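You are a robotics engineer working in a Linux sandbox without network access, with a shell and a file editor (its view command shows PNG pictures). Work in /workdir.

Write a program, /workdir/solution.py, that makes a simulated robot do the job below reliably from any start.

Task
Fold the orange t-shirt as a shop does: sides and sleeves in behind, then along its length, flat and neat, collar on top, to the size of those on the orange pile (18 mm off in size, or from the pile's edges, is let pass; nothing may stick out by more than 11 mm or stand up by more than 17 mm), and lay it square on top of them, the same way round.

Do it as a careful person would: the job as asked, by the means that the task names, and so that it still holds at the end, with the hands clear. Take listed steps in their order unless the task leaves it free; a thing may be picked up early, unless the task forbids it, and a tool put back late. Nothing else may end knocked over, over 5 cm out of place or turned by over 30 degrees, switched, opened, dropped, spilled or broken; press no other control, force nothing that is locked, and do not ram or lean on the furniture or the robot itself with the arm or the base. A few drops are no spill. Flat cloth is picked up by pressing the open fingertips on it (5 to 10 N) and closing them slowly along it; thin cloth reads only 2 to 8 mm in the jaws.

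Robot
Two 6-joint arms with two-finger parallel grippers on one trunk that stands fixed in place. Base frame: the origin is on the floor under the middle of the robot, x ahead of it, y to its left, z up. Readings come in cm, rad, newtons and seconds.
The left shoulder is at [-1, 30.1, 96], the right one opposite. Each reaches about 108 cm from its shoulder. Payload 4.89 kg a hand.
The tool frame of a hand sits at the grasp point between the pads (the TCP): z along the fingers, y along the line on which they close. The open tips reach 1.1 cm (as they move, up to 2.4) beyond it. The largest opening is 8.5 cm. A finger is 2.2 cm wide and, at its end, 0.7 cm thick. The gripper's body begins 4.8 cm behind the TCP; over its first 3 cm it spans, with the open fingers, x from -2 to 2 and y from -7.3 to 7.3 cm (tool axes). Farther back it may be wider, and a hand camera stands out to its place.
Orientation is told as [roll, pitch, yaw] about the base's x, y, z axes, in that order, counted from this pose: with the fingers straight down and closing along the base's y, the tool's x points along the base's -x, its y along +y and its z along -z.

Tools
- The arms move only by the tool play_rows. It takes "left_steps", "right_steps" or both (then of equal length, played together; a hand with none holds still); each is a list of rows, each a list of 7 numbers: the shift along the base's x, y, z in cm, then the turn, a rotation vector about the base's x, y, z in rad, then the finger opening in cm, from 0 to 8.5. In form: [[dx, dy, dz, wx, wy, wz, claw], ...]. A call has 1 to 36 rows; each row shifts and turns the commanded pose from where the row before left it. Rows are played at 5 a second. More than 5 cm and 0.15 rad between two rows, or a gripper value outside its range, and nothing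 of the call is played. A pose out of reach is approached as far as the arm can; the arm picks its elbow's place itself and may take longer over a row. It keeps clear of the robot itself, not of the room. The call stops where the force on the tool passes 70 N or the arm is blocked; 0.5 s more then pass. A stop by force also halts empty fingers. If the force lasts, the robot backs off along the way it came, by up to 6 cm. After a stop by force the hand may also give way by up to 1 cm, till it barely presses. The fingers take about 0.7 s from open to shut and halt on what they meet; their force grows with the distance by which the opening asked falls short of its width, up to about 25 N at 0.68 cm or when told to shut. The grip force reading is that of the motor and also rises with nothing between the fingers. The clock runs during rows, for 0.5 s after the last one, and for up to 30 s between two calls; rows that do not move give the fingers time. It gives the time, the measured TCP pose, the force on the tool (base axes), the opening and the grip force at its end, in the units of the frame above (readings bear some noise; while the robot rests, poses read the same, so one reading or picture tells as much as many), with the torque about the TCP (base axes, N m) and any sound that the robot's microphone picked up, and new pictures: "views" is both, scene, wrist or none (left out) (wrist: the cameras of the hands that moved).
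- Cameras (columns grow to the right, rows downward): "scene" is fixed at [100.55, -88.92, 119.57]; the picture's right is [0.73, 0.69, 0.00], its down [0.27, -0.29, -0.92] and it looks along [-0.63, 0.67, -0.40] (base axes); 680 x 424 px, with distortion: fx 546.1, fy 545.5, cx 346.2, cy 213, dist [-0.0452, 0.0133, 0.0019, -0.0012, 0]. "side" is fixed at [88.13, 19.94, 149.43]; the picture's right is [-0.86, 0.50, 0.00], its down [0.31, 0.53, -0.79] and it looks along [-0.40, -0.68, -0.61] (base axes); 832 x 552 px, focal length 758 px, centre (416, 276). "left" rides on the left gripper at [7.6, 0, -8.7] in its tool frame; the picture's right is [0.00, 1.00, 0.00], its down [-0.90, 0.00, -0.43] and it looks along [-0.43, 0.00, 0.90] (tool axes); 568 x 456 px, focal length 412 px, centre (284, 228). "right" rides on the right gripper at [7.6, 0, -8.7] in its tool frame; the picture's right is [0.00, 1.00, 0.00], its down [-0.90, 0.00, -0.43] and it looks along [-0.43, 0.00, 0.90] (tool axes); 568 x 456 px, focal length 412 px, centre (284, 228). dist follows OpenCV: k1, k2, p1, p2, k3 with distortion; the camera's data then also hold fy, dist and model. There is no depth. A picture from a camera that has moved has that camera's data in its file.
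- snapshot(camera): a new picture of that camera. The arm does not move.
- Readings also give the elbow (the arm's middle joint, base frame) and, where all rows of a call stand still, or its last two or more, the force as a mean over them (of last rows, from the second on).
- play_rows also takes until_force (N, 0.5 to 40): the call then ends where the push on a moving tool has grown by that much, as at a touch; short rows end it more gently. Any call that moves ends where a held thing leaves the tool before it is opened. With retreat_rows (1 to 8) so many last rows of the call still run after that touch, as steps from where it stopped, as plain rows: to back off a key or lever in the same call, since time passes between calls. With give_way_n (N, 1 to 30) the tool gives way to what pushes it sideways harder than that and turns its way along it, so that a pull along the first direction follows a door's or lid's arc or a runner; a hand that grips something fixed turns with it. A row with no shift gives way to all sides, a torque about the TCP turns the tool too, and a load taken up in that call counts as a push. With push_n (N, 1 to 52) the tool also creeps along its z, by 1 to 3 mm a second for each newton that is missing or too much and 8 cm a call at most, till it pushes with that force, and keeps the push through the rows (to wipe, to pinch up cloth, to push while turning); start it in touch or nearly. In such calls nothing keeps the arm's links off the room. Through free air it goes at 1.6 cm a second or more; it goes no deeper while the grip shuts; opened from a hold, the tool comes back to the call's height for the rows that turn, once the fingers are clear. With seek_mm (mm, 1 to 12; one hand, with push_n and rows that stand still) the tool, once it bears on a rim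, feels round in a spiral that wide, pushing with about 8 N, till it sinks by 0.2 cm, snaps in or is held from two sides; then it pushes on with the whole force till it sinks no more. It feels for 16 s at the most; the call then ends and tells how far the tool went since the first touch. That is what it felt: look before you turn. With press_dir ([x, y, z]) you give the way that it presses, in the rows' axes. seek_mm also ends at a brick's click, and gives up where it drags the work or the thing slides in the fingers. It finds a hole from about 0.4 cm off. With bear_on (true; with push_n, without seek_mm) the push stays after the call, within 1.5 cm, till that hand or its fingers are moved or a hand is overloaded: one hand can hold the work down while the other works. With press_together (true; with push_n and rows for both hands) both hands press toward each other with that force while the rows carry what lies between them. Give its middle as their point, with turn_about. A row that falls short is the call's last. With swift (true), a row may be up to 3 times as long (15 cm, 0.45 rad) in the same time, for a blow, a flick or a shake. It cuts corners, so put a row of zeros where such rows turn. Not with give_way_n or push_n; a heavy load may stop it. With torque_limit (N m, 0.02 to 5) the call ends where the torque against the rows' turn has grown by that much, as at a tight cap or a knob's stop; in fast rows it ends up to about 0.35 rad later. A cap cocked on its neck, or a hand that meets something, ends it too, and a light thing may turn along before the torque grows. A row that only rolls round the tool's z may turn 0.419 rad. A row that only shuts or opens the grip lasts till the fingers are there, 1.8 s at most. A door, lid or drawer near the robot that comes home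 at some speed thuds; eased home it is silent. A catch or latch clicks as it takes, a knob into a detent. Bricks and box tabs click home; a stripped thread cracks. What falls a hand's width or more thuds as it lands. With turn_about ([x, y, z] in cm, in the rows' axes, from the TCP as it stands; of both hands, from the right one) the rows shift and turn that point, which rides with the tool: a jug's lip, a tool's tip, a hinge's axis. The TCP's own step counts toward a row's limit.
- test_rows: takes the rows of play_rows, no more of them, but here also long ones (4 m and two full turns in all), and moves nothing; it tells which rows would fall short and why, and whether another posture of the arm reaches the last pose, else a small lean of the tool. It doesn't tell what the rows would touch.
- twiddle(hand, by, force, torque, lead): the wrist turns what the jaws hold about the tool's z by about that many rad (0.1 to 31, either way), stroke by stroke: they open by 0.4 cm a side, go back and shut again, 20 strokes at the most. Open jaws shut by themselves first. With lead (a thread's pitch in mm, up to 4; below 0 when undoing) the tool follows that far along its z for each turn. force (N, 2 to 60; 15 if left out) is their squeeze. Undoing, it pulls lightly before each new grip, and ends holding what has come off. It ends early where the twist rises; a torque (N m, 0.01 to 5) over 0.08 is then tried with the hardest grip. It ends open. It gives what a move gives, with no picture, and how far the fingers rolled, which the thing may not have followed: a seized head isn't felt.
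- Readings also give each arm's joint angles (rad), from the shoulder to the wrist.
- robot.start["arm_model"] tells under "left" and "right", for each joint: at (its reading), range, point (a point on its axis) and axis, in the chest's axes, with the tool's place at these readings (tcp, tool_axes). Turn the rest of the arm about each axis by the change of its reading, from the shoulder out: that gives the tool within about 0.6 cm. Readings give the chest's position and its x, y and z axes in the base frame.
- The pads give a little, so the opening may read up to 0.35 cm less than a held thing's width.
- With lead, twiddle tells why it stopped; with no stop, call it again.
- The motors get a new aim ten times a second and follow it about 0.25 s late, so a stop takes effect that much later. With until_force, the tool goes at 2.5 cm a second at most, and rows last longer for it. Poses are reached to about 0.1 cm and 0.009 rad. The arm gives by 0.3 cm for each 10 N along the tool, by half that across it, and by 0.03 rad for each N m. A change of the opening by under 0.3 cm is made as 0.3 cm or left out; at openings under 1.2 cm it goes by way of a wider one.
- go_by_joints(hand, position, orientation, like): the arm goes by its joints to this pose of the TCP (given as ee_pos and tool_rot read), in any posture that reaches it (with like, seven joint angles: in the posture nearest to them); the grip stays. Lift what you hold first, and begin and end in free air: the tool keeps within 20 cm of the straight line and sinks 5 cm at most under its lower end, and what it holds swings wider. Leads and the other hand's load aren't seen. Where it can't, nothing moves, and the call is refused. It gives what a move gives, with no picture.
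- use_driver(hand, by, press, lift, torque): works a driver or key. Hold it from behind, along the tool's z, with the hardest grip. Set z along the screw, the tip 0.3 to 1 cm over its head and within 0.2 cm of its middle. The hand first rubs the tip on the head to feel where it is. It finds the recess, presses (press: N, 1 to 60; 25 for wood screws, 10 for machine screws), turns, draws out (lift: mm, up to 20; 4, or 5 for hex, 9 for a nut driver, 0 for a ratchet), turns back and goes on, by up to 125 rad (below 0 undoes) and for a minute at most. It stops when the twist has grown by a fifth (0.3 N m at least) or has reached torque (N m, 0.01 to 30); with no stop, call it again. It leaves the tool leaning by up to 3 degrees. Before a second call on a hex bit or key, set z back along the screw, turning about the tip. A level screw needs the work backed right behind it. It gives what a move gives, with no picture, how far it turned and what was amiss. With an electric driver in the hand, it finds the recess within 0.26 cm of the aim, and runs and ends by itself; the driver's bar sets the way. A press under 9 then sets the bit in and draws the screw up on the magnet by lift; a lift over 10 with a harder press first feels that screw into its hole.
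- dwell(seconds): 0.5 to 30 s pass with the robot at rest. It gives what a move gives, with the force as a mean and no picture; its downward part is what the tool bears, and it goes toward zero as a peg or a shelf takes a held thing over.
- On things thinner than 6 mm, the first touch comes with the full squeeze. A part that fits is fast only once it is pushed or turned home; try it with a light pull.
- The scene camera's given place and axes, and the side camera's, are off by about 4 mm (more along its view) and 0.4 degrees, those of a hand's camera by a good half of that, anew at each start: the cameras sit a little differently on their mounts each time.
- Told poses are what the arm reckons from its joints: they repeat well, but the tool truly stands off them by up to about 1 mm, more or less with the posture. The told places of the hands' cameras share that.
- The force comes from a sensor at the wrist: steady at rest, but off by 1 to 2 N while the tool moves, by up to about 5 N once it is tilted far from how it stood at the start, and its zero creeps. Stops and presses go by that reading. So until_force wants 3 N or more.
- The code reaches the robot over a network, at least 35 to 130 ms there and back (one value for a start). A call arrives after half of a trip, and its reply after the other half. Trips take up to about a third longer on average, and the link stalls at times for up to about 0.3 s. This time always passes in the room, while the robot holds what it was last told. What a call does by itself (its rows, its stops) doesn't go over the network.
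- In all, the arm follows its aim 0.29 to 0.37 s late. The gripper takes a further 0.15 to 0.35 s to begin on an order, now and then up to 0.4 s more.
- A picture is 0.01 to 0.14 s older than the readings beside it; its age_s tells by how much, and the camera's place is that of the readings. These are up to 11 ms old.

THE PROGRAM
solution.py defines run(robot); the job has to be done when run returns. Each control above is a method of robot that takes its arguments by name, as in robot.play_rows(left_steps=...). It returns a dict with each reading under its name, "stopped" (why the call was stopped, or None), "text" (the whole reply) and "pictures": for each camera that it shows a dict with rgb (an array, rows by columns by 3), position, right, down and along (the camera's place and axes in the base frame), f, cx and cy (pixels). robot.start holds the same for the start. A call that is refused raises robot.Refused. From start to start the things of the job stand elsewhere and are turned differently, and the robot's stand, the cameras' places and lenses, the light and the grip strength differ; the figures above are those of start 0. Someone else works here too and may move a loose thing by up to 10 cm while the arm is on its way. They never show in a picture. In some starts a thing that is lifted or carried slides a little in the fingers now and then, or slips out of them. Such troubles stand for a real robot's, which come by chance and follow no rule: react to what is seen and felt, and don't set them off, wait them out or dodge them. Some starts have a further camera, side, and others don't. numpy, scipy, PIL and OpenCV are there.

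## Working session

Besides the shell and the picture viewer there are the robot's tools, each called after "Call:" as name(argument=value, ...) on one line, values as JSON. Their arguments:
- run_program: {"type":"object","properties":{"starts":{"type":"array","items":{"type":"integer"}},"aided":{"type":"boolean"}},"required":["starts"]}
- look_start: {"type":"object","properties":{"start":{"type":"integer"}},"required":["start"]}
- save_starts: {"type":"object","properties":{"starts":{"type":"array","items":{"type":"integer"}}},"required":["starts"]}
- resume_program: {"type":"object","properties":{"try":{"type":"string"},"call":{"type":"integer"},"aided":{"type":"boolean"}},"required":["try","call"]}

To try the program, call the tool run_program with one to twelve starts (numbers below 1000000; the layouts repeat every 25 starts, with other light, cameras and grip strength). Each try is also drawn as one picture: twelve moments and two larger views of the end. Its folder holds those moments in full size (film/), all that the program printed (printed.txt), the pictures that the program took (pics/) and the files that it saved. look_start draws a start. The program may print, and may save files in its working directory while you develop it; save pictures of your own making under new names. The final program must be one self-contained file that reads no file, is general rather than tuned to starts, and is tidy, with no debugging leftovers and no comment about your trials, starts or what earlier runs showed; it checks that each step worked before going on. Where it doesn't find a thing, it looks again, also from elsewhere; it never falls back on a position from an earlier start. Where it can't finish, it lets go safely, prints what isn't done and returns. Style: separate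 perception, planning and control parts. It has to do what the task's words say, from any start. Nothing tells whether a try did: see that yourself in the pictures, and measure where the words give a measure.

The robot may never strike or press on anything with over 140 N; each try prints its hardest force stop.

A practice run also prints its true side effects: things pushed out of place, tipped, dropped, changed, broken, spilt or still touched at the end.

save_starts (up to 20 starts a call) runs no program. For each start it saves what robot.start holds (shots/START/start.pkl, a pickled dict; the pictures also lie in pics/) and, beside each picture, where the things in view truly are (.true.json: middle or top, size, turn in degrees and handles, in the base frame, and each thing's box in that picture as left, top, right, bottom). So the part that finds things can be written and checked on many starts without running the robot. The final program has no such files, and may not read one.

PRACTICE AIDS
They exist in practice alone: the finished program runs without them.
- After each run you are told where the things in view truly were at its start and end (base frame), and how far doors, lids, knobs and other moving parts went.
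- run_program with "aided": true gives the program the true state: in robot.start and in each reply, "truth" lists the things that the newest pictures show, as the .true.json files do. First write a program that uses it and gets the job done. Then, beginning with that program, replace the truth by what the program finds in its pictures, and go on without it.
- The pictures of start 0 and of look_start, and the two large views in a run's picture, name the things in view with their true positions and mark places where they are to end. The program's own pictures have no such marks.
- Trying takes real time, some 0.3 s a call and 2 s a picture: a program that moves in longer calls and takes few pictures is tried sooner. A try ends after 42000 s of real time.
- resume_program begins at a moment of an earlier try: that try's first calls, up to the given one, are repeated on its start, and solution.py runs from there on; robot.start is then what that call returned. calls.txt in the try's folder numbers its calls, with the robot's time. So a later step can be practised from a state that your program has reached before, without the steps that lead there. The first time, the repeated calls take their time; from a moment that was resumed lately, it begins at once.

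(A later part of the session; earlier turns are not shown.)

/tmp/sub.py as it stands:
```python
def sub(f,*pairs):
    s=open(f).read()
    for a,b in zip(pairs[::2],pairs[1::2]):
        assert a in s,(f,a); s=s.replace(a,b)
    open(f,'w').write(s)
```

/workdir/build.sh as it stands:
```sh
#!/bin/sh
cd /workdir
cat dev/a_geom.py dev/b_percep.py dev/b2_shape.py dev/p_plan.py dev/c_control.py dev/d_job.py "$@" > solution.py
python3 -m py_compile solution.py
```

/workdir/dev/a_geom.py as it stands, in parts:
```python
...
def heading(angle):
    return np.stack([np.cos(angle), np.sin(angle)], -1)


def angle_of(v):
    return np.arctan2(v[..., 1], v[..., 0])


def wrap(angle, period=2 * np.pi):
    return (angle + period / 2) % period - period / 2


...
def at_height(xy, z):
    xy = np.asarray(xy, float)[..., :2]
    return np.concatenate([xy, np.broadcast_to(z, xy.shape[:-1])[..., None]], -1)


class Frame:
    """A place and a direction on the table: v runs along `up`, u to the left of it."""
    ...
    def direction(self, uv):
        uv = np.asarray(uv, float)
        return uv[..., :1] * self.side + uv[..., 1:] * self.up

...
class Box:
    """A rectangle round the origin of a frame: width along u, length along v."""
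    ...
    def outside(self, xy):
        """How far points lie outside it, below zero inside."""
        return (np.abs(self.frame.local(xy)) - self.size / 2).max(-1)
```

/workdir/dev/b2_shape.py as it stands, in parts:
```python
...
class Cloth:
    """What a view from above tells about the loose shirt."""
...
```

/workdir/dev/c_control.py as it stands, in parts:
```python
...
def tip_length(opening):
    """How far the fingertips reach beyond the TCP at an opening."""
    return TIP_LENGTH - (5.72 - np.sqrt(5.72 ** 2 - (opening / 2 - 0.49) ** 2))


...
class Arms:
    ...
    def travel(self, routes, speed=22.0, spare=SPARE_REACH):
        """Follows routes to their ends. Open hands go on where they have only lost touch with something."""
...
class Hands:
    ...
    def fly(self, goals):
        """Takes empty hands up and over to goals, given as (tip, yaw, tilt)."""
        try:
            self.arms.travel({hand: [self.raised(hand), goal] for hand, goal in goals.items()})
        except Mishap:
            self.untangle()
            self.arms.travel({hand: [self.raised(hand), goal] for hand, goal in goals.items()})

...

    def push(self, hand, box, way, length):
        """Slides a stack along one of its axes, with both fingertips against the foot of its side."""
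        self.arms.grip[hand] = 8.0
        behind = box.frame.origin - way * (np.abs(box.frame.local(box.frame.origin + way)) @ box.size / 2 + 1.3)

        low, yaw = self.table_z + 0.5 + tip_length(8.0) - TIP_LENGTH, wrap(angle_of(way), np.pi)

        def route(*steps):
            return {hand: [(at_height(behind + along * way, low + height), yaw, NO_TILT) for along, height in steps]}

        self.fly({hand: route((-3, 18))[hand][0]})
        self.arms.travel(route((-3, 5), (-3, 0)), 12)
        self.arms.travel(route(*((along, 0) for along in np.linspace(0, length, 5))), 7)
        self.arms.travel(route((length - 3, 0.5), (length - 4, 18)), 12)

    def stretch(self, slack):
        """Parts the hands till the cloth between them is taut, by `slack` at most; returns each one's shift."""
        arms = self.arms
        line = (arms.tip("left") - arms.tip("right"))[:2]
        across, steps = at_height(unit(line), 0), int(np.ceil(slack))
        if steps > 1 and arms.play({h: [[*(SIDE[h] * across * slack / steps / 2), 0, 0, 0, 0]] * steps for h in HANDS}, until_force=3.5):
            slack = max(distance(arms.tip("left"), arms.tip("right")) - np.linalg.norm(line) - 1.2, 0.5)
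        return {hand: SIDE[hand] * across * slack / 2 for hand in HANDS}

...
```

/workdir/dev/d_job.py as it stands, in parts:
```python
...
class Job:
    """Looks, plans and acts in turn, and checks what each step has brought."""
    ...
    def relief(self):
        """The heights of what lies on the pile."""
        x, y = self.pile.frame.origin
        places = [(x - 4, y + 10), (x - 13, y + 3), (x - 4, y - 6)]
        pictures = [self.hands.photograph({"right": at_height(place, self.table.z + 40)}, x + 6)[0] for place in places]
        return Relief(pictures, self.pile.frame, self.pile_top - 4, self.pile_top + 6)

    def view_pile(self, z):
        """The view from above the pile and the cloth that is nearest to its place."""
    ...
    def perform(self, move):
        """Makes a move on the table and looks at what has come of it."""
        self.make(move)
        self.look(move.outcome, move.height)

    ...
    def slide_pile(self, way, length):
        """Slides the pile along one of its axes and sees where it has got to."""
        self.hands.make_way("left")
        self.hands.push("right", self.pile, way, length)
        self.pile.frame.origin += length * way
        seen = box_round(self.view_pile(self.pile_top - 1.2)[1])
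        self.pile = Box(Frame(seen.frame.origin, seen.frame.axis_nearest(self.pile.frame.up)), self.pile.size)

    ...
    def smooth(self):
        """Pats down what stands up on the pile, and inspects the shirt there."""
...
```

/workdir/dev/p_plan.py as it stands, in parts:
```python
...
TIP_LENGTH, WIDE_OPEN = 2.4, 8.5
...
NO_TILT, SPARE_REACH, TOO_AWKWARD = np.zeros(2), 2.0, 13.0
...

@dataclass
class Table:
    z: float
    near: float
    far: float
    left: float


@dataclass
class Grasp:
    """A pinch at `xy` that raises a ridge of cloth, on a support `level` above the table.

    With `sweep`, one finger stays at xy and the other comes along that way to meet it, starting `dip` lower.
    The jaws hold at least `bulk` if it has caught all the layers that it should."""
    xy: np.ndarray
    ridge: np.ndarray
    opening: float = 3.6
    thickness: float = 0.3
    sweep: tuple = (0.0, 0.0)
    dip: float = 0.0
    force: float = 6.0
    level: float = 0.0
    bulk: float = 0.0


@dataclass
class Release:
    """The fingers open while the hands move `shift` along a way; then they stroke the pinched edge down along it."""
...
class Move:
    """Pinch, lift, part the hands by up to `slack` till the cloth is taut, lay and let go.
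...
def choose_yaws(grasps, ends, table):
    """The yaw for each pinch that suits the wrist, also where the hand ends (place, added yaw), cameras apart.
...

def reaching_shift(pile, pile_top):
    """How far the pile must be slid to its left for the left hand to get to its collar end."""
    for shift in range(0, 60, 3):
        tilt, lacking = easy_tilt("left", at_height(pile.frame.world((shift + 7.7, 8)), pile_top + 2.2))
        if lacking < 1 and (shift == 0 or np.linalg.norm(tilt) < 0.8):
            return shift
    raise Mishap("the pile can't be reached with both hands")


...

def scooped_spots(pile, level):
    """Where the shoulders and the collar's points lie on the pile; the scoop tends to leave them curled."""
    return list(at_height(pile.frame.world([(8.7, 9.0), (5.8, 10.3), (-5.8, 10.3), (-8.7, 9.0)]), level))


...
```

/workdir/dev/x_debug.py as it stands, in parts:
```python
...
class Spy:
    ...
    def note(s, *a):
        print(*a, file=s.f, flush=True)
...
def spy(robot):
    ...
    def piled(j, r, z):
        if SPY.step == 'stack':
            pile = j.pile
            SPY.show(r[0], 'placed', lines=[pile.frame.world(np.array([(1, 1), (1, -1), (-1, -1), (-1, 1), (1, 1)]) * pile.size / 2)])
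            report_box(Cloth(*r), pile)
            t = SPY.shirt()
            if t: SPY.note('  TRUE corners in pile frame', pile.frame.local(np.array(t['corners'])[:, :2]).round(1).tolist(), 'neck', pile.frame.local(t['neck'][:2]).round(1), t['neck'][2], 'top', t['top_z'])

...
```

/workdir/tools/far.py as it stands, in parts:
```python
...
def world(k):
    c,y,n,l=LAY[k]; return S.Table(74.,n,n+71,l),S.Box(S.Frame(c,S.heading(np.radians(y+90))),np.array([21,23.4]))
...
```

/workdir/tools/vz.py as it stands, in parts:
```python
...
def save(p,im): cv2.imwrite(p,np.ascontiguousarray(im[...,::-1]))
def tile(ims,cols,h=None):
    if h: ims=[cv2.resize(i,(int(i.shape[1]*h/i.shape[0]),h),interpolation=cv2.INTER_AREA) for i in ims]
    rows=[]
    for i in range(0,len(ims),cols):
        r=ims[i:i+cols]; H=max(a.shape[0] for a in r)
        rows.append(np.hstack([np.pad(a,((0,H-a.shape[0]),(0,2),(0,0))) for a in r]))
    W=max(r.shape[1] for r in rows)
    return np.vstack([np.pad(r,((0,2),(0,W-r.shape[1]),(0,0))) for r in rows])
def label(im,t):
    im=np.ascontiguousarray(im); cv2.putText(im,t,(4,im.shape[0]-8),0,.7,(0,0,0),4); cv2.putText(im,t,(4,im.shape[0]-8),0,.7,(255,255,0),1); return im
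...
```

```bash
cd /workdir && cat dev/f_push.py; sed -n '/^class Relief/,$p' dev/b_percep.py; grep -n -E "PILE|^MOVE stack|RELIEF|TRUE corners" runs/042_start292/log.txt | head -14 | cut -c1-260; grep -A12 -m1 "^MOVE stack" runs/042_start292/log.txt | cut -c1-220
```

```text
def run(robot):
    robot = spy(robot)
    j = Job(robot)
    j.survey()
    c = min(j.cloth.corners, key=lambda c: c.fill)
    j.make(hanging_move("unstack", {"right": tip_grasp(c)}, j.cloth.middle, STRING_HANG, Lay(np.array([70., 2]), 0.15 * heading(np.pi / 2), heading(0)), j.table))
    for shift in (reaching_shift(j.pile, j.pile_top), 20):
        j.pile_home = j.pile.frame.origin.copy()
        SPY.note('SHIFT', shift)
        j.slide_pile(j.pile.frame.side, shift)
        SPY.note('SEEN', j.pile.frame.origin, np.degrees(angle_of(j.pile.frame.up)))
        j.find_pile()
        if shift == 20: j.pile_home += 4 * j.pile.frame.up
        j.restore_pile()
        j.find_pile()
    print(j.finish())
class Relief:
    """The heights of the orange cloth round a frame's origin, found by matching its weave between pictures."""
    STEP, REACH = 0.125, 18.0

    def __init__(self, pictures, frame, lowest, highest):
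        axis = np.arange(-self.REACH, self.REACH, self.STEP)
        self.uv = np.stack(np.meshgrid(axis, axis, indexing="ij"), -1)
        self.xy, self.pictures = frame.world(self.uv), pictures
        levels, weaves = np.arange(lowest, highest, 0.1), [weave_of(p) for p in pictures]
        agreement = np.array([self.agreement(weaves, z) for z in levels])
        self.z = ndimage.median_filter(levels[agreement.argmax(0)], 5)
        inside = [cv2.erode(orange(np.asarray(p["rgb"])).astype(np.uint8), np.ones((5, 5), np.uint8)) | 1 - clear_of_fingers(p)
                  for p in pictures]
        self.known = (agreement.max(0) > 0.3) & np.all(self.laid(inside, self.z), 0)

    def laid(self, images, z):
        return [cv2.remap(image, project(p, at_height(self.xy, z)), None, cv2.INTER_LINEAR) for image, p in zip(images, self.pictures)]

    def agreement(self, weaves, z):
        """How well the pictures agree about each cell if it lies at the level z: 1 is fully."""
        def blur(image, radius):
            return cv2.GaussianBlur(image, (0, 0), radius / self.STEP) + 1e-7

        layers = [layer / np.sqrt(blur(layer ** 2, 0.4) + 1e-6) for layer in self.laid(weaves, z)]
        return (blur(sum(layers) ** 2, 0.6) / blur(sum(layer ** 2 for layer in layers), 0.6) - 1) / (len(layers) - 1)

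    def heights(self, half_size):
        """The known heights within a rectangle round the origin."""
        heights = self.z[self.known & (np.abs(self.uv) < half_size).all(-1)]
        if len(heights) * self.STEP ** 2 < 20:
            raise Mishap("the cloth's height can't be seen")
        return heights

    def top(self):
        """The level of the cloth's top."""
        return np.median(self.heights(9))

    def peaks(self, level):
        """The places (x, y, z) that stand above a level, highest first."""
        z, places = ndimage.median_filter(np.where(self.known & (np.abs(self.uv) < 14).all(-1), self.z, 0), 5), []
        while z.max() > level:
            cell = np.unravel_index(z.argmax(), z.shape)
            near = distance(self.xy, self.xy[cell])
            places.append(at_height(self.xy[(near < 2) & (z > z[cell] - 0.25)].mean(0), z[cell]))
            z[near < 4.5] = 0
        return places

    def spot_above(self, level):
        """The place (x, y, z) deepest inside the cloth that lies above a level; None if there is hardly any."""
        raised = self.known & (self.z > level)
        share = cv2.GaussianBlur(raised.astype(np.float32), (0, 0), 3 / self.STEP) * raised
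        cell = np.unravel_index(share.argmax(), share.shape)
        return at_height(self.xy[cell], self.z[cell]) if share[cell] > 0.25 else None
15:  TRUEPILE [([64.8, -41.1], -113.0), ([65.8, -40.8], -115.0)]
16:  PILE True [ 64.5 -41.1] -112.8 [20.8 23.3] top 78.09 Table(z=np.float64(74.04988646743939), near=np.float64(35.75), far=np.float64(106.75), left=np.float64(59.75))
168:  PILE True [ 64.5 -41.1] -112.8 [20.8 23.3] top 78.09 Table(z=np.float64(74.04988646743939), near=np.float64(35.75), far=np.float64(106.75), left=np.float64(59.75))
169:MOVE stack {'left': ([87.1, 14.0], [74.4, -36.2, 80.3]), 'right': ([73.8, 4.3], [68.0, -51.4, 80.3])} way [ 0.92 -0.39] slack 0.0
185:  RELIEF 1 top 80.19 peaks [([9.0, 9.0], 81.3), ([-7.0, 3.0], 80.9)] known 378 true top 81.9
207:  RELIEF 2 top 79.99 peaks [([-8.0, -10.0], 80.8), ([-0.0, -1.0], 80.7)] known 403 true top 81.4
217:  RELIEF 3 top 79.99 peaks [] known 403 true top 81.1
226:  TRUE corners in pile frame [[-9.4, -11.9], [-10.9, 9.9], [11.3, 10.3], [12.7, -10.3]] neck [-0.1 11.2] 78.3 top 81.1
236:  RELIEF 4 top 80.09 peaks [([-0.0, -0.0], 80.8)] known 402 true top 81.1
494:  PILE True [ 64.5 -41.2] -111.8 [20.7 23.4] top 78.09 Table(z=np.float64(74.04988646743939), near=np.float64(35.75), far=np.float64(106.75), left=np.float64(59.75))
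495:MOVE stack {'left': ([84.3, 18.4], [74.2, -36.4, 80.3]), 'right': ([71.1, 9.6], [68.3, -51.2, 80.3])} way [ 0.93 -0.37] slack 0.0
511:  RELIEF 5 top 79.99 peaks [([-10.0, -6.0], 81.1), ([7.0, -9.0], 81.1), ([-8.0, 9.0], 80.8), ([-8.0, 3.0], 80.8)] known 392 true top 81.5
542:  RELIEF 6 top 79.99 peaks [] known 398 true top 80.8
545:  TRUEPILE [([64.8, -41.1], -112.0), ([65.8, -40.8], -115.0)]
MOVE stack {'left': ([87.1, 14.0], [74.4, -36.2, 80.3]), 'right': ([73.8, 4.3], [68.0, -51.4, 80.3])} way [ 0.92 -0.39] slack 0.0
#125 [3083s] t=288.9 n=23   L[89.0,11.8,80.2] [-0.04,-0.14,-2.51] F[-0.4,-0.1,0.6] o5.92 g0.0 R[75.2,2.0,80.3] [0.08,-0.18,0.62] F[0.0,0.1,-0.3] o5.12 g0.0
#126 [3105s] t=291.0 n=7 {'until_force': 10.0}  L[89.0,11.9,76.8] [-0.04,-0.14,-2.51] F[-0.1,-0.3,3.1] o5.96 g0.4 R[75.2,2.0,76.8] [0.08,-0.18,0.62] F[-0.4,0.3,0.4] o5.12 g0.0
#127 [3139s] t=292.2 n=3 {'push_n': 10.0}  L[89.0,11.8,76.6] [-0.04,-0.15,-2.51] F[0.1,0.0,6.9] o6.01 g2.2 R[75.2,2.1,76.4] [0.08,-0.18,0.62] F[-2.0,-1.4,10.0] o5.21 g2.5
#128 [3200s] t=293.9 n=5   L[87.7,13.6,77.3] [-0.07,-0.15,-2.51] F[0.7,-1.7,6.1] o0.71 g19.2 R[74.4,3.3,76.8] [0.3,-0.18,0.61] F[1.6,-0.8,7.8] o0.71 g16.4
#129 [3413s] t=301.0 n=32   L[58.0,-28.7,101.7] [0.04,-0.2,-1.97] F[0.2,0.7,0.0] o0.61 g15.8 R[51.3,-44.9,101.5] [0.0,-0.17,1.17] F[-0.1,1.2,-1.2] o0.63 g14.1
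#130 [3563s] t=304.9 n=13   L[73.7,-34.9,82.2] [0.52,-0.4,-2.07] F[-0.9,1.1,1.6] o0.53 g33.7 R[67.9,-51.7,82.7] [-0.0,-0.17,1.18] F[0.3,0.5,0.1] o0.63 g14.6
#131 [3626s] t=306.7 n=6   L[73.7,-34.9,83.8] [0.52,-0.4,-2.07] F[0.3,0.7,-0.7] o8.0 g0.1 R[67.9,-51.7,82.8] [-0.0,-0.17,1.18] F[0.5,0.1,0.3] o8.0 g0.1
#132 [3653s] t=308.8 n=7   L[73.6,-34.8,92.6] [0.58,-0.42,-2.09] F[0.5,0.6,-0.6] o8.0 g0.1 R[67.9,-51.8,91.8] [0.0,-0.17,1.17] F[0.4,0.5,-0.4] o8.0 g0.1
#133 [3656s] t=313.7 n=21   L[43.9,38.0,118.4] [-0.0,-0.0,-0.0] F[0.3,-0.1,0.2] o8.0 g0.0
#134 [3658s] t=316.5 n=11   R[60.9,-31.1,116.4] [-0.0,0.18,0.0] F[1.2,0.8,-0.4] o8.53 g0.0
#135 snap right
#136 [3660s] t=318.2 n=4   R[51.6,-38.1,116.4] [0.0,0.03,0.0] F[0.6,1.0,0.0] o8.53 g0.1
```

```bash
cd /workdir && mkdir -p old/dev_042 && cp dev/{a_geom,b_percep,b2_shape,p_plan,c_control,d_job}.py old/dev_042/ && cat > /tmp/e5.py <<'EOF'
import sys; sys.path.insert(0,'/tmp')
from sub import sub
C='/workdir/dev/c_control.py'; P='/workdir/dev/p_plan.py'; J='/workdir/dev/d_job.py'
s=open(C).read()
a=s.index('    def push(self'); b=s.index('    def stretch')
new='''    def push(self, hand, push):
        """Carries a planned push out."""
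        self.arms.grip[hand] = push.opening
        behind = push.edge - at_height(1.3 * push.way, TIP_LENGTH - tip_length(push.opening))

        def route(*steps):
            return {hand: [(behind + at_height(along * push.way, height), wrap(angle_of(push.way), np.pi), NO_TILT) for along, height in steps]}

        self.fly({hand: route((-3, 18))[hand][0]})
        self.arms.travel(route((-3, 5), (-3, 0)), 12)
        self.arms.travel(route(*((along, 0) for along in np.linspace(0, push.length, 5))), 7)
        self.arms.travel(route((push.length - 3, 0.5), (push.length - 4, 18)), 12)

'''
open(C,'w').write(s[:a]+new+s[b:])
sub(P,'''def reaching_shift(pile''','''@dataclass
class Push:
    """Both fingertips, an opening apart, meet an edge at (x, y, z) and push it along a way."""
    edge: np.ndarray
    way: np.ndarray
    length: float
    opening: float


def pile_push(pile, way, length, table):
    """Slides the pile along one of its axes by the foot of its side."""
    edge = pile.frame.origin - way * (np.abs(pile.frame.local(pile.frame.origin + way)) @ pile.size / 2)
    return Push(at_height(edge, table.z + 0.5), way, length, 8.0)


def squaring_push(cloth, pile, pile_top):
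    """Nudges the shirt in where it sticks out most over the pile."""
    local = pile.frame.local(cloth.points)
    beyond = np.abs(local) - pile.size / 2
    worst, axis = np.unravel_index(beyond.argmax(), beyond.shape)
    outward = np.sign(local[worst]) * (np.arange(2) == axis)
    edge = np.where(outward, local[worst], np.clip(local[worst], 4 - pile.size / 2, pile.size / 2 - 4))
    return Push(at_height(pile.frame.world(edge), pile_top + 0.3), -pile.frame.direction(outward), beyond.max(), 4.5)


def reaching_shift(pile''')
sub(J,'self.hands.push("right", self.pile, way, length)','self.hands.push("right", pile_push(self.pile, way, length, self.table))')
EOF
python3 /tmp/e5.py; cat > dev/f_nudge.py <<'EOF'


def run(robot):
    robot = spy(robot); SPY.step = 'stack'
    j = Job(robot)
    j.table = Table(74.05, 35.75, 106.75, 59.75); j.hands.table_z = 74.05; j.hands.lanes = {"left": 20, "right": -25}
    j.pile = Box(Frame((64.5, -41.1), heading(np.radians(-22.8))), np.array([20.8, 23.3])); j.pile_top = 78.09
    def see():
        c = Cloth(*j.view_pile(j.pile_top + 1.3)); SPY.note('OUT', j.pile.outside(c.points).max()); return c
    def push(p):
        SPY.note('PUSH', j.pile.frame.local(p.edge[:2]), p); j.hands.push("right", p); return see()
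    c = see()
    for _ in range(2):
        c = push(squaring_push(c, j.pile, j.pile_top))
    try: j.smooth()
    except Mishap as m: print(m)
    f = j.pile.frame
    push(Push(at_height(f.world((0, -12)), 78.4), f.up, 2.2, 8.0)); j.relief()
    c = see()
    push(Push(at_height(f.world((0, 12.5)), 78.4), -f.up, 3, 8.0)); j.relief()
    push(Push(at_height(f.world((-10.6, 7)), 78.4), f.side, 2, 4.5)); j.relief()
EOF
./build.sh dev/x_debug.py dev/f_nudge.py; sed -n 130,136p runs/042_start292/calls.txt | cut -c1-150
```

```text
130 304.9 s play_rows
131 306.7 s play_rows
132 308.8 s play_rows
133 313.7 s play_rows
134 316.5 s play_rows
135 316.6 s snapshot
136 318.2 s play_rows
```

Call:
resume_program(try="042_start292", call=133, aided=true)

```text
start 292: the program ran to its end; ended at 475 s after 103 calls; force stops 0; side effects: none; picture: runs/043_start292/film.png
truly, at the start (base frame, cm): orange t-shirt middle [61.2, -3.1, 77.5], its own corners (two of the hem, then the upper outer ends) [[53.2, -1.7, 74.2], [61.0, -0.8, 74.1], [61.6, -13.1, 74.1], [56.1, 4.9, 74.3]], the middle of its top edge [69.8, -9.4, 74.2], 17% lying open; folded orange t-shirt middle [64.8, -41.1, 77.1], turned -113.0 degrees; folded orange t-shirt middle [65.8, -40.8, 75.0], turned -115.0 degrees
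truly, at the end (base frame, cm): orange t-shirt middle [64.3, -40.1, 79.3], its own corners (two of the hem, then the upper outer ends) [[75.4, -40.8, 78.8], [69.4, -54.7, 78.1], [65.0, -38.8, 79.2], [65.6, -44.0, 79.8]], the middle of its top edge [74.4, -45.4, 78.3], 29% lying open; folded orange t-shirt middle [64.8, -41.1, 77.1], turned -113.0 degrees; folded orange t-shirt middle [65.8, -40.8, 75.0], turned -115.0 degrees
it sticks out
```

```bash
cd /workdir; grep -E "OUT|PUSH|TRUE|RELIEF|DEMAND" runs/043_start292/log.txt | cut -c1-220; cat > tools/zoom.py <<'EOF'
import sys; sys.path.insert(0,'tools')
from vz import *
cols,h=int(sys.argv[1]),int(sys.argv[2]); ims=[]
for f in sys.argv[3:]:
    im=cv2.imread(f)[...,::-1]
    r_,g_=im[...,0].astype(int),im[...,1].astype(int); m=(r_-g_>0.25*(r_+g_))&(r_>40)
    n,lab,st,ce=cv2.connectedComponentsWithStats(m.astype(np.uint8))
    i=min([i for i in range(1,n) if st[i,4]>2500],key=lambda i:ce[i,0]); c=int(np.clip(st[i,0]+st[i,2]/2-75,0,832-150)); r=int(np.clip(st[i,1]+st[i,3]/2-75,0,448-150))
    ims.append(label(cv2.resize(im[r:r+150,c:c+150],None,fx=3,fy=3,interpolation=cv2.INTER_CUBIC),f.split('/')[1][:3]+' '+f.split('/')[1][9:]+' '+os.path.basename(f)[3:-4]))
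save('view/m.jpg',tile(ims,cols,h))
EOF
python3 tools/zoom.py 4 380 runs/043_start292/top*
```

```text
  TRUEPILE [([64.8, -41.1], -113.0), ([65.8, -40.8], -115.0)]
  TRUE corners in pile frame [[-9.5, -11.6], [-10.8, 9.5], [10.5, 10.6], [12.7, -10.2]] neck [ 0.1 10.5] 78.3 top 81.9
OUT 2.431002818972198
PUSH [12.83100282 -7.65      ] Push(edge=array([ 62.41996047, -26.30707707,  78.39      ]), way=array([-0.38751559, -0.92186315]), length=np.float64(2.431002818972198), opening=4.5)
  TRUE corners in pile frame [[-9.5, -11.6], [-10.6, 9.9], [10.5, 10.6], [11.6, -10.1]] neck [ 0.1 10.5] 78.3 top 81.9
OUT 1.7997763572227736
PUSH [12.19977636 -7.65      ] Push(edge=array([ 62.17535038, -26.88898148,  78.39      ]), way=array([-0.38751559, -0.92186315]), length=np.float64(1.7997763572227736), opening=4.5)
  TRUE corners in pile frame [[-9.5, -11.6], [-10.6, 9.9], [10.5, 10.6], [11.4, -10.2]] neck [ 0.1 10.5] 78.3 top 81.9
OUT 1.7028974606097478
  RELIEF 1 top 80.29 peaks [([9.0, 9.0], 81.3), ([-7.0, 3.0], 81.1), ([-8.0, 8.0], 81.0)] known 372 true top 81.9
  RELIEF 2 top 80.09 peaks [([-8.0, -10.0], 80.9), ([-9.0, -5.0], 80.8), ([-1.0, -1.0], 80.8), ([9.0, -5.0], 80.8), ([9.0, -9.0], 80.8)] known 403 true top 81.3
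  RELIEF 3 top 79.99 peaks [([-1.0, -1.0], 80.8), ([9.0, -4.0], 80.7), ([9.0, -9.0], 80.7)] known 402 true top 81.1
  RELIEF 4 top 79.89 peaks [([9.0, -5.0], 80.7), ([9.0, -10.0], 80.6)] known 406 true top 81.1
  TRUE corners in pile frame [[-9.5, -11.8], [-10.9, 9.9], [11.4, 10.3], [11.4, -10.2]] neck [ 0.  11.2] 78.3 top 81.1
  DEMAND 0 {'it sticks out': 1.16, 'it leaves the pile bare': 0.36, 'it stands up': 0.76, "the front isn't on top": 0.16}
PUSH [-2.53820225e-15 -1.20000000e+01] Push(edge=array([ 53.43764218, -36.44981296,  78.4       ]), way=array([ 0.92186315, -0.38751559]), length=2.2, opening=8.0)
  TRUE corners in pile frame [[-9.4, -11.7], [-10.9, 9.9], [11.4, 10.3], [11.4, -10.2]] neck [ 0.  11.2] 78.3 top 81.3
OUT 1.7028974606097478
  RELIEF 5 top 79.89 peaks [([-4.0, -10.0], 80.8), ([4.0, -11.0], 80.7), ([9.0, -8.0], 80.7), ([9.0, -3.0], 80.7), ([-9.0, -5.0], 80.6)] known 393 true top 81.3
  TRUE corners in pile frame [[-9.4, -11.7], [-10.9, 9.9], [11.4, 10.3], [11.4, -10.2]] neck [ 0.  11.2] 78.3 top 81.3
OUT 1.7997763572227736
PUSH [-3.8646762e-15  1.2500000e+01] Push(edge=array([ 76.02328939, -45.94394483,  78.4       ]), way=array([-0.92186315,  0.38751559]), length=3, opening=8.0)
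  TRUE corners in pile frame [[-9.4, -11.7], [-11.0, 9.8], [11.4, 10.3], [11.4, -10.2]] neck [-0.2 10.7] 78.3 top 81.4
OUT 1.7028974606097478
  RELIEF 6 top 79.99 peaks [([-7.0, 8.0], 80.9), ([-4.0, -10.0], 80.9), ([4.0, -11.0], 80.8), ([-0.0, -11.0], 80.7), ([9.0, -8.0], 80.7), ([9.0, -3.0], 80.7)] known 384 true top 81.4
PUSH [-10.6   7. ] Push(edge=array([ 66.84537684, -53.58435851,  78.4       ]), way=array([0.38751559, 0.92186315]), length=2, opening=4.5)
  TRUE corners in pile frame [[-9.4, -11.7], [-11.6, 9.1], [11.4, 10.3], [11.4, -10.2]] neck [-0.1 10.8] 78.3 top 81.4
OUT 1.7028974606097478
  RELIEF 7 top 79.89 peaks [([-7.0, 8.0], 80.9), ([-4.0, -10.0], 80.8), ([8.0, -9.0], 80.7), ([-9.0, -5.0], 80.6), ([1.0, -11.0], 80.6), ([9.0, -4.0], 80.6)] known 380 true top 81.4
```

View /workdir/view/m.jpg

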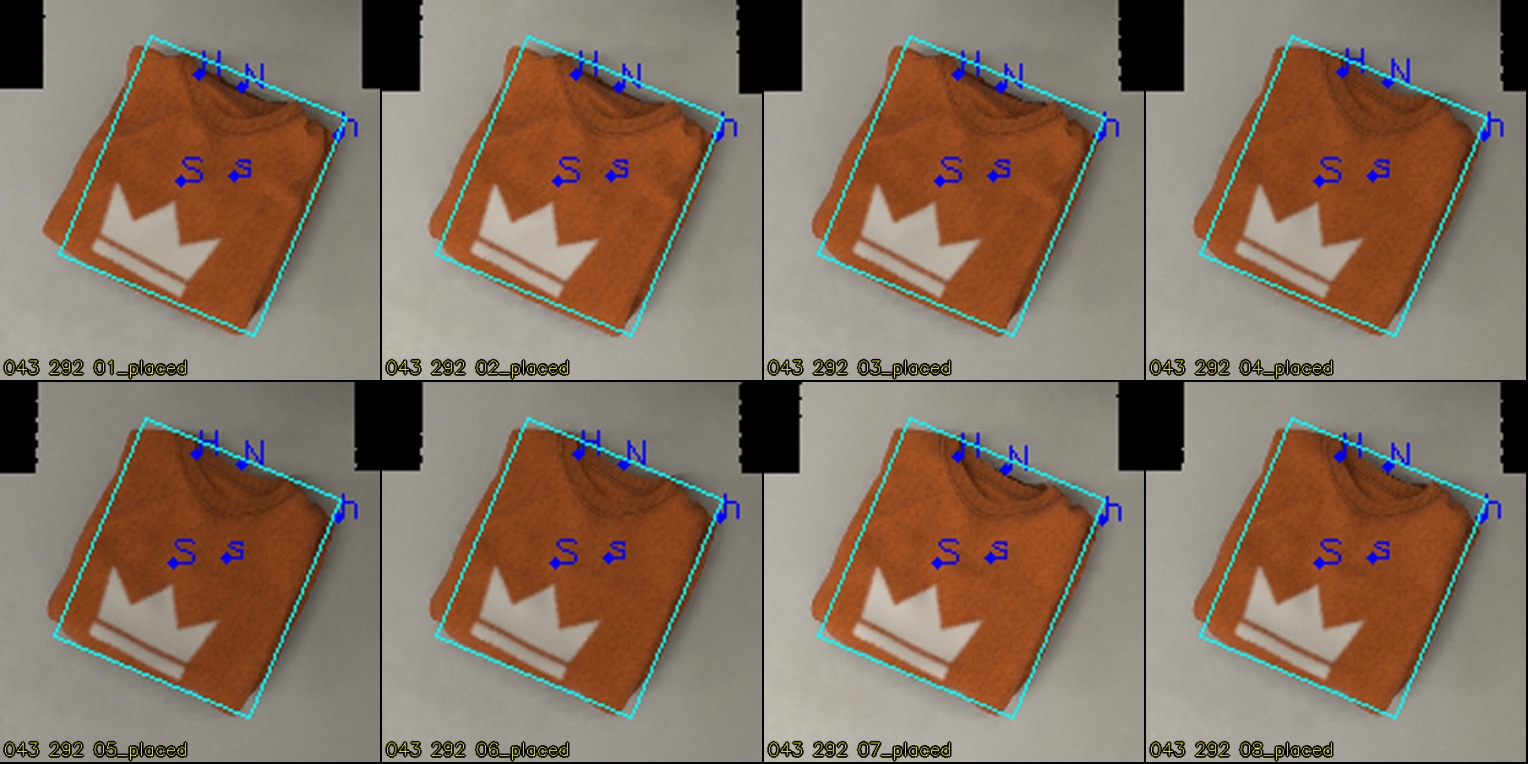

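```bash
cd /workdir && python3 - <<'EOF'
s=open('dev/f_nudge.py').read()
s=s[:s.index('    c = see()\n')]
open('dev/f_nudge0.py','w').write(s)
open('/tmp/tail.py','w').write('''    c = see()
    for more in (2.0, 3.2):
        p = squaring_push(c, j.pile, j.pile_top); p.length += more; p.opening = 7.0; p.edge[:2] += 1.2 * j.pile.frame.up
        c = push(p); j.relief()
''')
EOF
./build.sh dev/x_debug.py dev/f_nudge0.py /tmp/tail.py
```

```text
(no output)
```

Call:
resume_program(try="042_start292", call=133, aided=true)

```text
start 292: the program ran to its end; ended at 354 s after 26 calls; force stops 0; side effects: none; picture: runs/044_start292/film.png
truly, at the start (base frame, cm): orange t-shirt middle [61.2, -3.1, 77.5], its own corners (two of the hem, then the upper outer ends) [[53.2, -1.7, 74.2], [61.0, -0.8, 74.1], [61.6, -13.1, 74.1], [56.1, 4.9, 74.3]], the middle of its top edge [69.8, -9.4, 74.2], 17% lying open; folded orange t-shirt middle [64.8, -41.1, 77.1], turned -113.0 degrees; folded orange t-shirt middle [65.8, -40.8, 75.0], turned -115.0 degrees
truly, at the end (base frame, cm): orange t-shirt middle [65.1, -38.1, 79.4], its own corners (two of the hem, then the upper outer ends) [[76.6, -38.1, 79.5], [71.2, -52.4, 79.7], [65.8, -37.1, 79.4], [66.7, -42.3, 80.1]], the middle of its top edge [75.5, -42.5, 78.3], 28% lying open; folded orange t-shirt middle [65.7, -39.3, 77.1], turned -109.0 degrees; folded orange t-shirt middle [66.2, -40.3, 75.0], turned -112.0 degrees
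```

```bash
cd /workdir && cat > /tmp/tail.py <<'EOF'
    c = see(); f = j.pile.frame
    grasps = {"right": Grasp(f.world((1.5, -8.3)), f.side, 3.0, 0.6, level=j.pile_top - j.table.z)}
    yaws = choose_yaws(grasps, {"right": (f.origin, 0.0)}, j.table); g = grasps["right"]
    route = [(at_height(g.xy + f.direction(uv), j.pile_top + h), yaws["right"]) for uv, h in (((0, 0.5), 4), ((-3, 0.5), 4), ((-2.5, -0.5), 1.8))]
    j.hands.perform(Move("stack", grasps, yaws, {}, {"right": route}, Release(-f.up, 4.5, stroke=0.0), f.origin, lay_speed=8))
    see(); j.relief()
    try: j.smooth()
    except Mishap as m: print(m)
EOF
./build.sh dev/x_debug.py dev/f_nudge0.py /tmp/tail.py
```

```text
(no output)
```

Call:
resume_program(try="042_start292", call=133, aided=true)

```text
start 292: the program ran to its end; ended at 465 s after 87 calls; force stops 0; side effects: none; picture: runs/045_start292/film.png
truly, at the start (base frame, cm): orange t-shirt middle [61.2, -3.1, 77.5], its own corners (two of the hem, then the upper outer ends) [[53.2, -1.7, 74.2], [61.0, -0.8, 74.1], [61.6, -13.1, 74.1], [56.1, 4.9, 74.3]], the middle of its top edge [69.8, -9.4, 74.2], 17% lying open; folded orange t-shirt middle [64.8, -41.1, 77.1], turned -113.0 degrees; folded orange t-shirt middle [65.8, -40.8, 75.0], turned -115.0 degrees
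truly, at the end (base frame, cm): orange t-shirt middle [63.8, -40.2, 79.2], its own corners (two of the hem, then the upper outer ends) [[75.7, -40.4, 79.1], [69.3, -55.0, 78.4], [64.6, -38.9, 79.2], [65.6, -44.1, 79.9]], the middle of its top edge [73.8, -45.2, 79.1], 29% lying open; folded orange t-shirt middle [64.8, -41.1, 77.1], turned -113.0 degrees; folded orange t-shirt middle [65.8, -40.8, 75.0], turned -115.0 degrees
```

```bash
cd /workdir; grep -h -E "OUT|PUSH|TRUE|RELIEF|DEMAND|MOVE" runs/04[45]_start292/log.txt | cut -c1-200; grep -A8 MOVE runs/045_start292/log.txt | cut -c1-200; python3 tools/zoom.py 3 380 runs/04[45]_start292/top*
```

```text
  TRUEPILE [([64.8, -41.1], -113.0), ([65.8, -40.8], -115.0)]
  TRUE corners in pile frame [[-9.5, -11.6], [-10.8, 9.5], [10.5, 10.6], [12.7, -10.2]] neck [ 0.1 10.5] 78.3 top 81.9
OUT 2.334123922359172
PUSH [12.73412392 -6.45      ] Push(edge=array([ 63.48865417, -26.86140486,  78.39      ]), way=array([-0.38751559, -0.92186315]), length=np.float64(4.334123922359172), opening=7.0)
  TRUEPILE [([64.7, -42.2], -110.0), ([65.7, -41.7], -114.0)]
  TRUE corners in pile frame [[-10.9, -10.8], [-11.5, 10.4], [10.0, 10.6], [9.7, -10.3]] neck [-0.5 10.9] 78.3 top 81.8
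OUT 1.5022524753623383
  RELIEF 1 top 80.29 peaks [([9.0, 9.0], 81.5), ([8.0, -4.0], 81.2), ([-8.0, 4.0], 81.1), ([-9.0, -9.0], 81.0), ([-8.0, 9.0], 81.0), ([-2.0, -0.0], 81.0), ([7.0, 1.0], 81.0), ([7.0, -9.0], 81.0)] know
PUSH [-11.90225248   2.94896713] Push(edge=array([ 62.60623578, -53.2150187 ,  78.39      ]), way=array([0.38751559, 0.92186315]), length=np.float64(4.7022524753623385), opening=7.0)
  TRUEPILE [([65.7, -39.3], -109.0), ([66.2, -40.3], -112.0)]
  TRUE corners in pile frame [[-8.1, -10.8], [-7.8, 10.6], [13.5, 10.1], [12.7, -10.8]] neck [ 3.  10.7] 78.3 top 81.7
OUT 3.911812460250122
  RELIEF 2 top 80.19 peaks [([-6.0, 3.0], 81.0), ([11.0, 9.0], 81.0), ([11.0, -5.0], 81.0), ([-6.0, -9.0], 80.9), ([-5.0, 8.0], 80.9)] known 371 true top 81.7
  TRUEPILE [([64.8, -41.1], -113.0), ([65.8, -40.8], -115.0)]
  TRUE corners in pile frame [[-9.5, -11.6], [-10.8, 9.5], [10.5, 10.6], [12.7, -10.2]] neck [ 0.1 10.5] 78.3 top 81.9
OUT 2.334123922359172
MOVE stack {'right': ([57.4, -36.5], [56.0, -38.6, 79.9])} way [-0.92  0.39] slack 0.0
  TRUE corners in pile frame [[-9.5, -11.7], [-10.6, 9.9], [10.9, 10.3], [10.9, -11.1]] neck [0.  9.9] 78.9 top 82.2
OUT 0.8351506759041776
  RELIEF 1 top 80.39 peaks [([1.0, 0.0], 81.5), ([8.0, 8.0], 81.5), ([9.0, -9.0], 81.4), ([3.0, 5.0], 81.3), ([9.0, -4.0], 81.3), ([-7.0, 8.0], 81.1)] known 378 true top 82.2
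  RELIEF 2 top 80.39 peaks [([1.0, 1.0], 81.5), ([8.0, 8.0], 81.4), ([8.0, -9.0], 81.3), ([3.0, 6.0], 81.2), ([8.0, -4.0], 81.2), ([-8.0, 8.0], 81.1)] known 378 true top 82.2
  RELIEF 3 top 79.89 peaks [([-8.0, -10.0], 80.8), ([-4.0, -10.0], 80.7), ([-9.0, -5.0], 80.6), ([-8.0, 1.0], 80.6), ([-8.0, 7.0], 80.6), ([-3.0, -4.0], 80.6)] known 396 true top 81.6
  RELIEF 4 top 79.89 peaks [([-9.0, -5.0], 80.7), ([-8.0, 2.0], 80.7), ([-3.0, -1.0], 80.7), ([-8.0, 7.0], 80.6)] known 394 true top 81.2
  RELIEF 5 top 79.79 peaks [([-8.0, 7.0], 80.7)] known 394 true top 81.2
  TRUE corners in pile frame [[-9.7, -11.9], [-11.0, 9.8], [11.2, 10.1], [11.2, -11.5]] neck [-0.2 10.2] 79.1 top 81.2
  DEMAND 0 {'it sticks out': 0.59, 'it leaves the pile bare': 0.79, 'it stands up': 0.86, "the front isn't on top": 0.2}
MOVE stack {'right': ([57.4, -36.5], [56.0, -38.6, 79.9])} way [-0.92  0.39] slack 0.0
#3 [3s] t=317.8 n=2   L[44.0,38.0,118.4] [-0.0,0.0,0.0] F[0.4,0.0,0.3] o8.0 g0.0
#4 [5s] t=321.2 n=13   R[57.4,-36.4,84.6] [-0.0,0.0,1.17] F[0.1,0.7,-0.5] o2.96 g0.1
#5 [17s] t=323.3 n=7 {'until_force': 6.0}  R[57.4,-36.4,81.1] [-0.0,0.0,1.17] F[-0.4,0.8,1.0] o2.96 g0.2
#6 [30s] t=324.6 n=3 {'push_n': 6.0}  R[57.4,-36.4,81.0] [-0.0,0.0,1.17] F[-0.7,0.5,4.9] o2.96 g0.2
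#7 [106s] t=330.6 n=3   R[57.4,-36.4,81.0] [-0.0,0.0,1.17] F[1.5,-0.7,2.8] o0.36 g12.0
#8 [128s] t=332.7 n=7   R[55.9,-38.6,82.2] [-0.0,0.0,1.18] F[0.4,0.2,0.1] o0.36 g11.5
#9 [149s] t=335.2 n=4   R[55.9,-38.6,82.2] [-0.0,0.0,1.18] F[0.2,0.3,-0.4] o4.43 g0.1
#10 [160s] t=337.2 n=7   R[55.9,-38.6,91.2] [0.01,-0.0,1.18] F[0.1,0.1,-0.2] o4.47 g0.0
```

View /workdir/view/m.jpg

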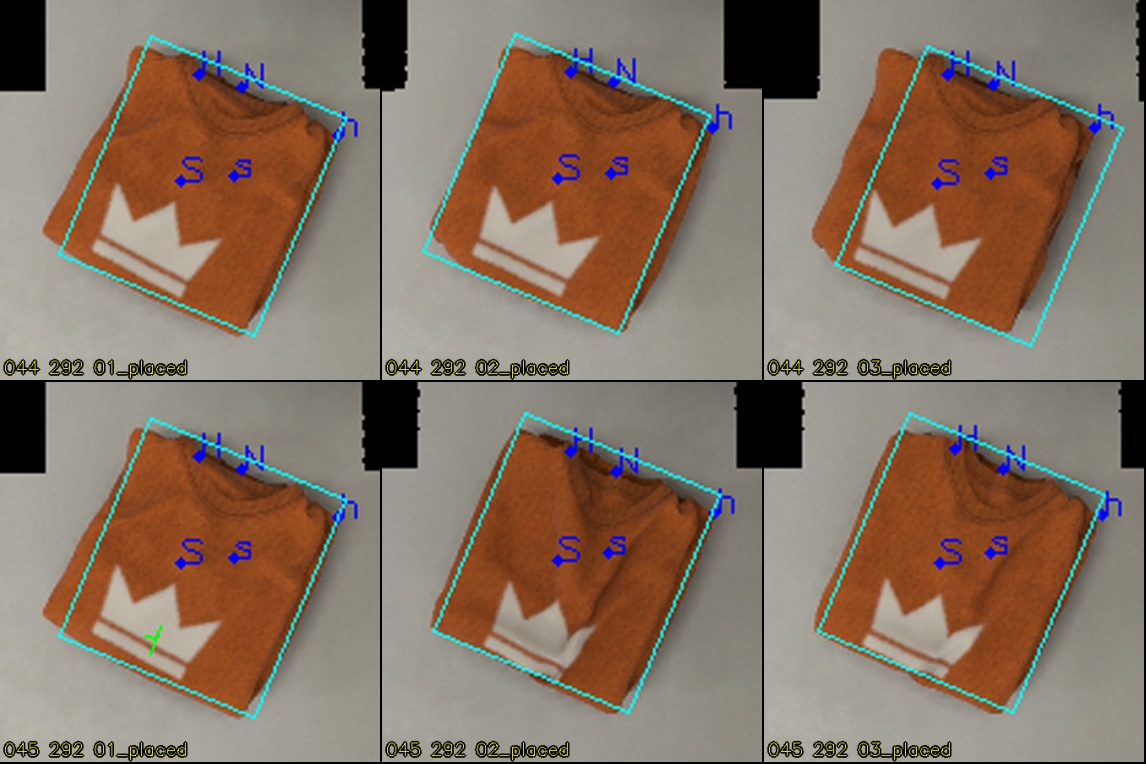

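```bash
cd /workdir && cp old/dev_042/{p_plan,c_control,d_job}.py dev/ && cat > /tmp/e6.py <<'EOF'
import sys; sys.path.insert(0,'/tmp')
from sub import sub
C='/workdir/dev/c_control.py'; P='/workdir/dev/p_plan.py'; J='/workdir/dev/d_job.py'
sub(P,'''def scooped_spots(''','''def squaring_move(cloth, pile, pile_top, table):
    """The right hand takes the shirt across from where it sticks out most over the pile, and draws it in."""
    local, inner = pile.frame.local(cloth.points), pile.size / 2 - 3.8
    beyond = np.abs(local) - pile.size / 2
    worst, axis = np.unravel_index(beyond.argmax(), beyond.shape)
    inward = -np.sign(local[worst]) * (np.arange(2) == axis)
    way, end = pile.frame.direction(inward), pile.frame.world(np.where(inward, inward * inner, np.clip(local[worst], -inner, inner)))
    grasps = {"right": Grasp(end - (beyond.max() - 0.3) * way, way, 3.0, 0.6, level=pile_top - table.z)}
    yaws = choose_yaws(grasps, {"right": (end, 0.0)}, table)
    route = [(at_height(xy, pile_top + height), yaws["right"]) for xy, height in ((grasps["right"].xy, 3.2), (end + 0.5 * way, 3.2), (end, 1.8))]
    return Move("squaring", grasps, yaws, {}, {"right": route}, Release(way, 4.5, stroke=0.0), pile.frame.origin, lay_speed=8)


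def scooped_spots(''')
sub('/workdir/dev/x_debug.py',"if SPY.step == 'stack':","if SPY.step in ('stack', 'squaring'):")
EOF
python3 /tmp/e6.py; cat > /tmp/tail.py <<'EOF'
    c = see(); f = j.pile.frame
    j.hands.perform(squaring_move(c, j.pile, j.pile_top, j.table)); c = see()
    for p in ((0, -13.6), (0, 13.8), (12.4, 10)):
        c.points = f.world([p]); j.hands.perform(squaring_move(c, j.pile, j.pile_top, j.table)); c = see()
    try: j.smooth()
    except Mishap as m: print(m)
EOF
./build.sh dev/x_debug.py dev/f_nudge0.py /tmp/tail.py
```

```text
(no output)
```

Call:
resume_program(try="042_start292", call=133, aided=true)

```text
start 292: the program ran to its end; ended at 485 s after 93 calls; force stops 0; side effects: none; picture: runs/046_start292/film.png
truly, at the start (base frame, cm): orange t-shirt middle [61.2, -3.1, 77.5], its own corners (two of the hem, then the upper outer ends) [[53.2, -1.7, 74.2], [61.0, -0.8, 74.1], [61.6, -13.1, 74.1], [56.1, 4.9, 74.3]], the middle of its top edge [69.8, -9.4, 74.2], 17% lying open; folded orange t-shirt middle [64.8, -41.1, 77.1], turned -113.0 degrees; folded orange t-shirt middle [65.8, -40.8, 75.0], turned -115.0 degrees
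truly, at the end (base frame, cm): orange t-shirt middle [63.6, -40.4, 79.2], its own corners (two of the hem, then the upper outer ends) [[75.7, -40.6, 79.1], [69.4, -55.0, 78.7], [64.3, -39.5, 78.9], [64.6, -44.2, 80.2]], the middle of its top edge [74.2, -46.4, 78.7], 30% lying open; folded orange t-shirt middle [64.8, -41.2, 77.1], turned -113.0 degrees; folded orange t-shirt middle [65.8, -40.8, 75.0], turned -115.0 degrees
```

```bash
cd /workdir; grep -h -E "OUT|PUSH|TRUE|RELIEF|DEMAND|MOVE" runs/046_start292/log.txt | cut -c1-200; python3 tools/zoom.py 3 380 runs/046_start292/top*
```

```text
  TRUEPILE [([64.8, -41.1], -113.0), ([65.8, -40.8], -115.0)]
  TRUE corners in pile frame [[-9.5, -11.6], [-10.8, 9.5], [10.5, 10.6], [12.7, -10.2]] neck [ 0.1 10.5] 78.3 top 81.9
OUT 2.431002818972198
MOVE squaring {'right': ([55.5, -42.2], [54.7, -44.1, 79.9])} way [-0.39 -0.92] slack 0.0
  TRUE corners in pile frame [[-9.7, -11.9], [-10.7, 9.8], [10.8, 10.3], [11.4, -10.9]] neck [-0.1 10.6] 78.4 top 82.2
OUT 1.2419658848154977
MOVE squaring {'right': ([70.2, -43.5], [71.7, -44.1, 79.9])} way [ 0.92 -0.39] slack 0.0
  TRUE corners in pile frame [[-9.8, -11.2], [-10.7, 9.8], [10.9, 10.4], [11.3, -10.7]] neck [ 0.2 12.3] 78.5 top 81.9
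OUT 1.2419658848154977
MOVE squaring {'right': ([59.0, -38.8], [57.3, -38.1, 79.9])} way [-0.92  0.39] slack 0.0
  TRUE corners in pile frame [[-9.7, -11.9], [-10.7, 9.9], [10.9, 10.3], [11.1, -11.1]] neck [ 0.1 10.4] 79.9 top 82.1
OUT 1.0878328002579707
MOVE squaring {'right': ([69.8, -48.7], [69.2, -50.2, 79.9])} way [-0.39 -0.92] slack 0.0
  TRUEPILE [([64.8, -41.2], -113.0), ([65.8, -40.8], -115.0)]
  TRUE corners in pile frame [[-9.7, -11.8], [-11.0, 9.9], [10.9, 10.3], [11.0, -10.9]] neck [-1.2 10.7] 78.3 top 82.2
OUT 0.8544502983633944
  RELIEF 1 top 80.19 peaks [([-9.0, 6.0], 81.2), ([9.0, -10.0], 81.2), ([-7.0, 1.0], 80.9), ([0.0, -1.0], 80.9)] known 396 true top 82.2
  RELIEF 2 top 80.09 peaks [([9.0, -2.0], 80.9), ([-8.0, -10.0], 80.8), ([-1.0, -0.0], 80.8)] known 404 true top 81.3
  RELIEF 3 top 79.99 peaks [([-8.0, -10.0], 80.8), ([-9.0, -5.0], 80.7), ([-2.0, -2.0], 80.7)] known 406 true top 81.2
  RELIEF 4 top 79.99 peaks [([-2.0, -2.0], 80.7)] known 408 true top 81.2
  TRUE corners in pile frame [[-9.7, -11.9], [-11.3, 9.5], [11.1, 10.3], [11.2, -11.5]] neck [-1.1 11. ] 78.7 top 81.2
  DEMAND 0 {'it sticks out': 0.63, 'it leaves the pile bare': 0.65, 'it stands up': 0.67, "the front isn't on top": 0.21}
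```

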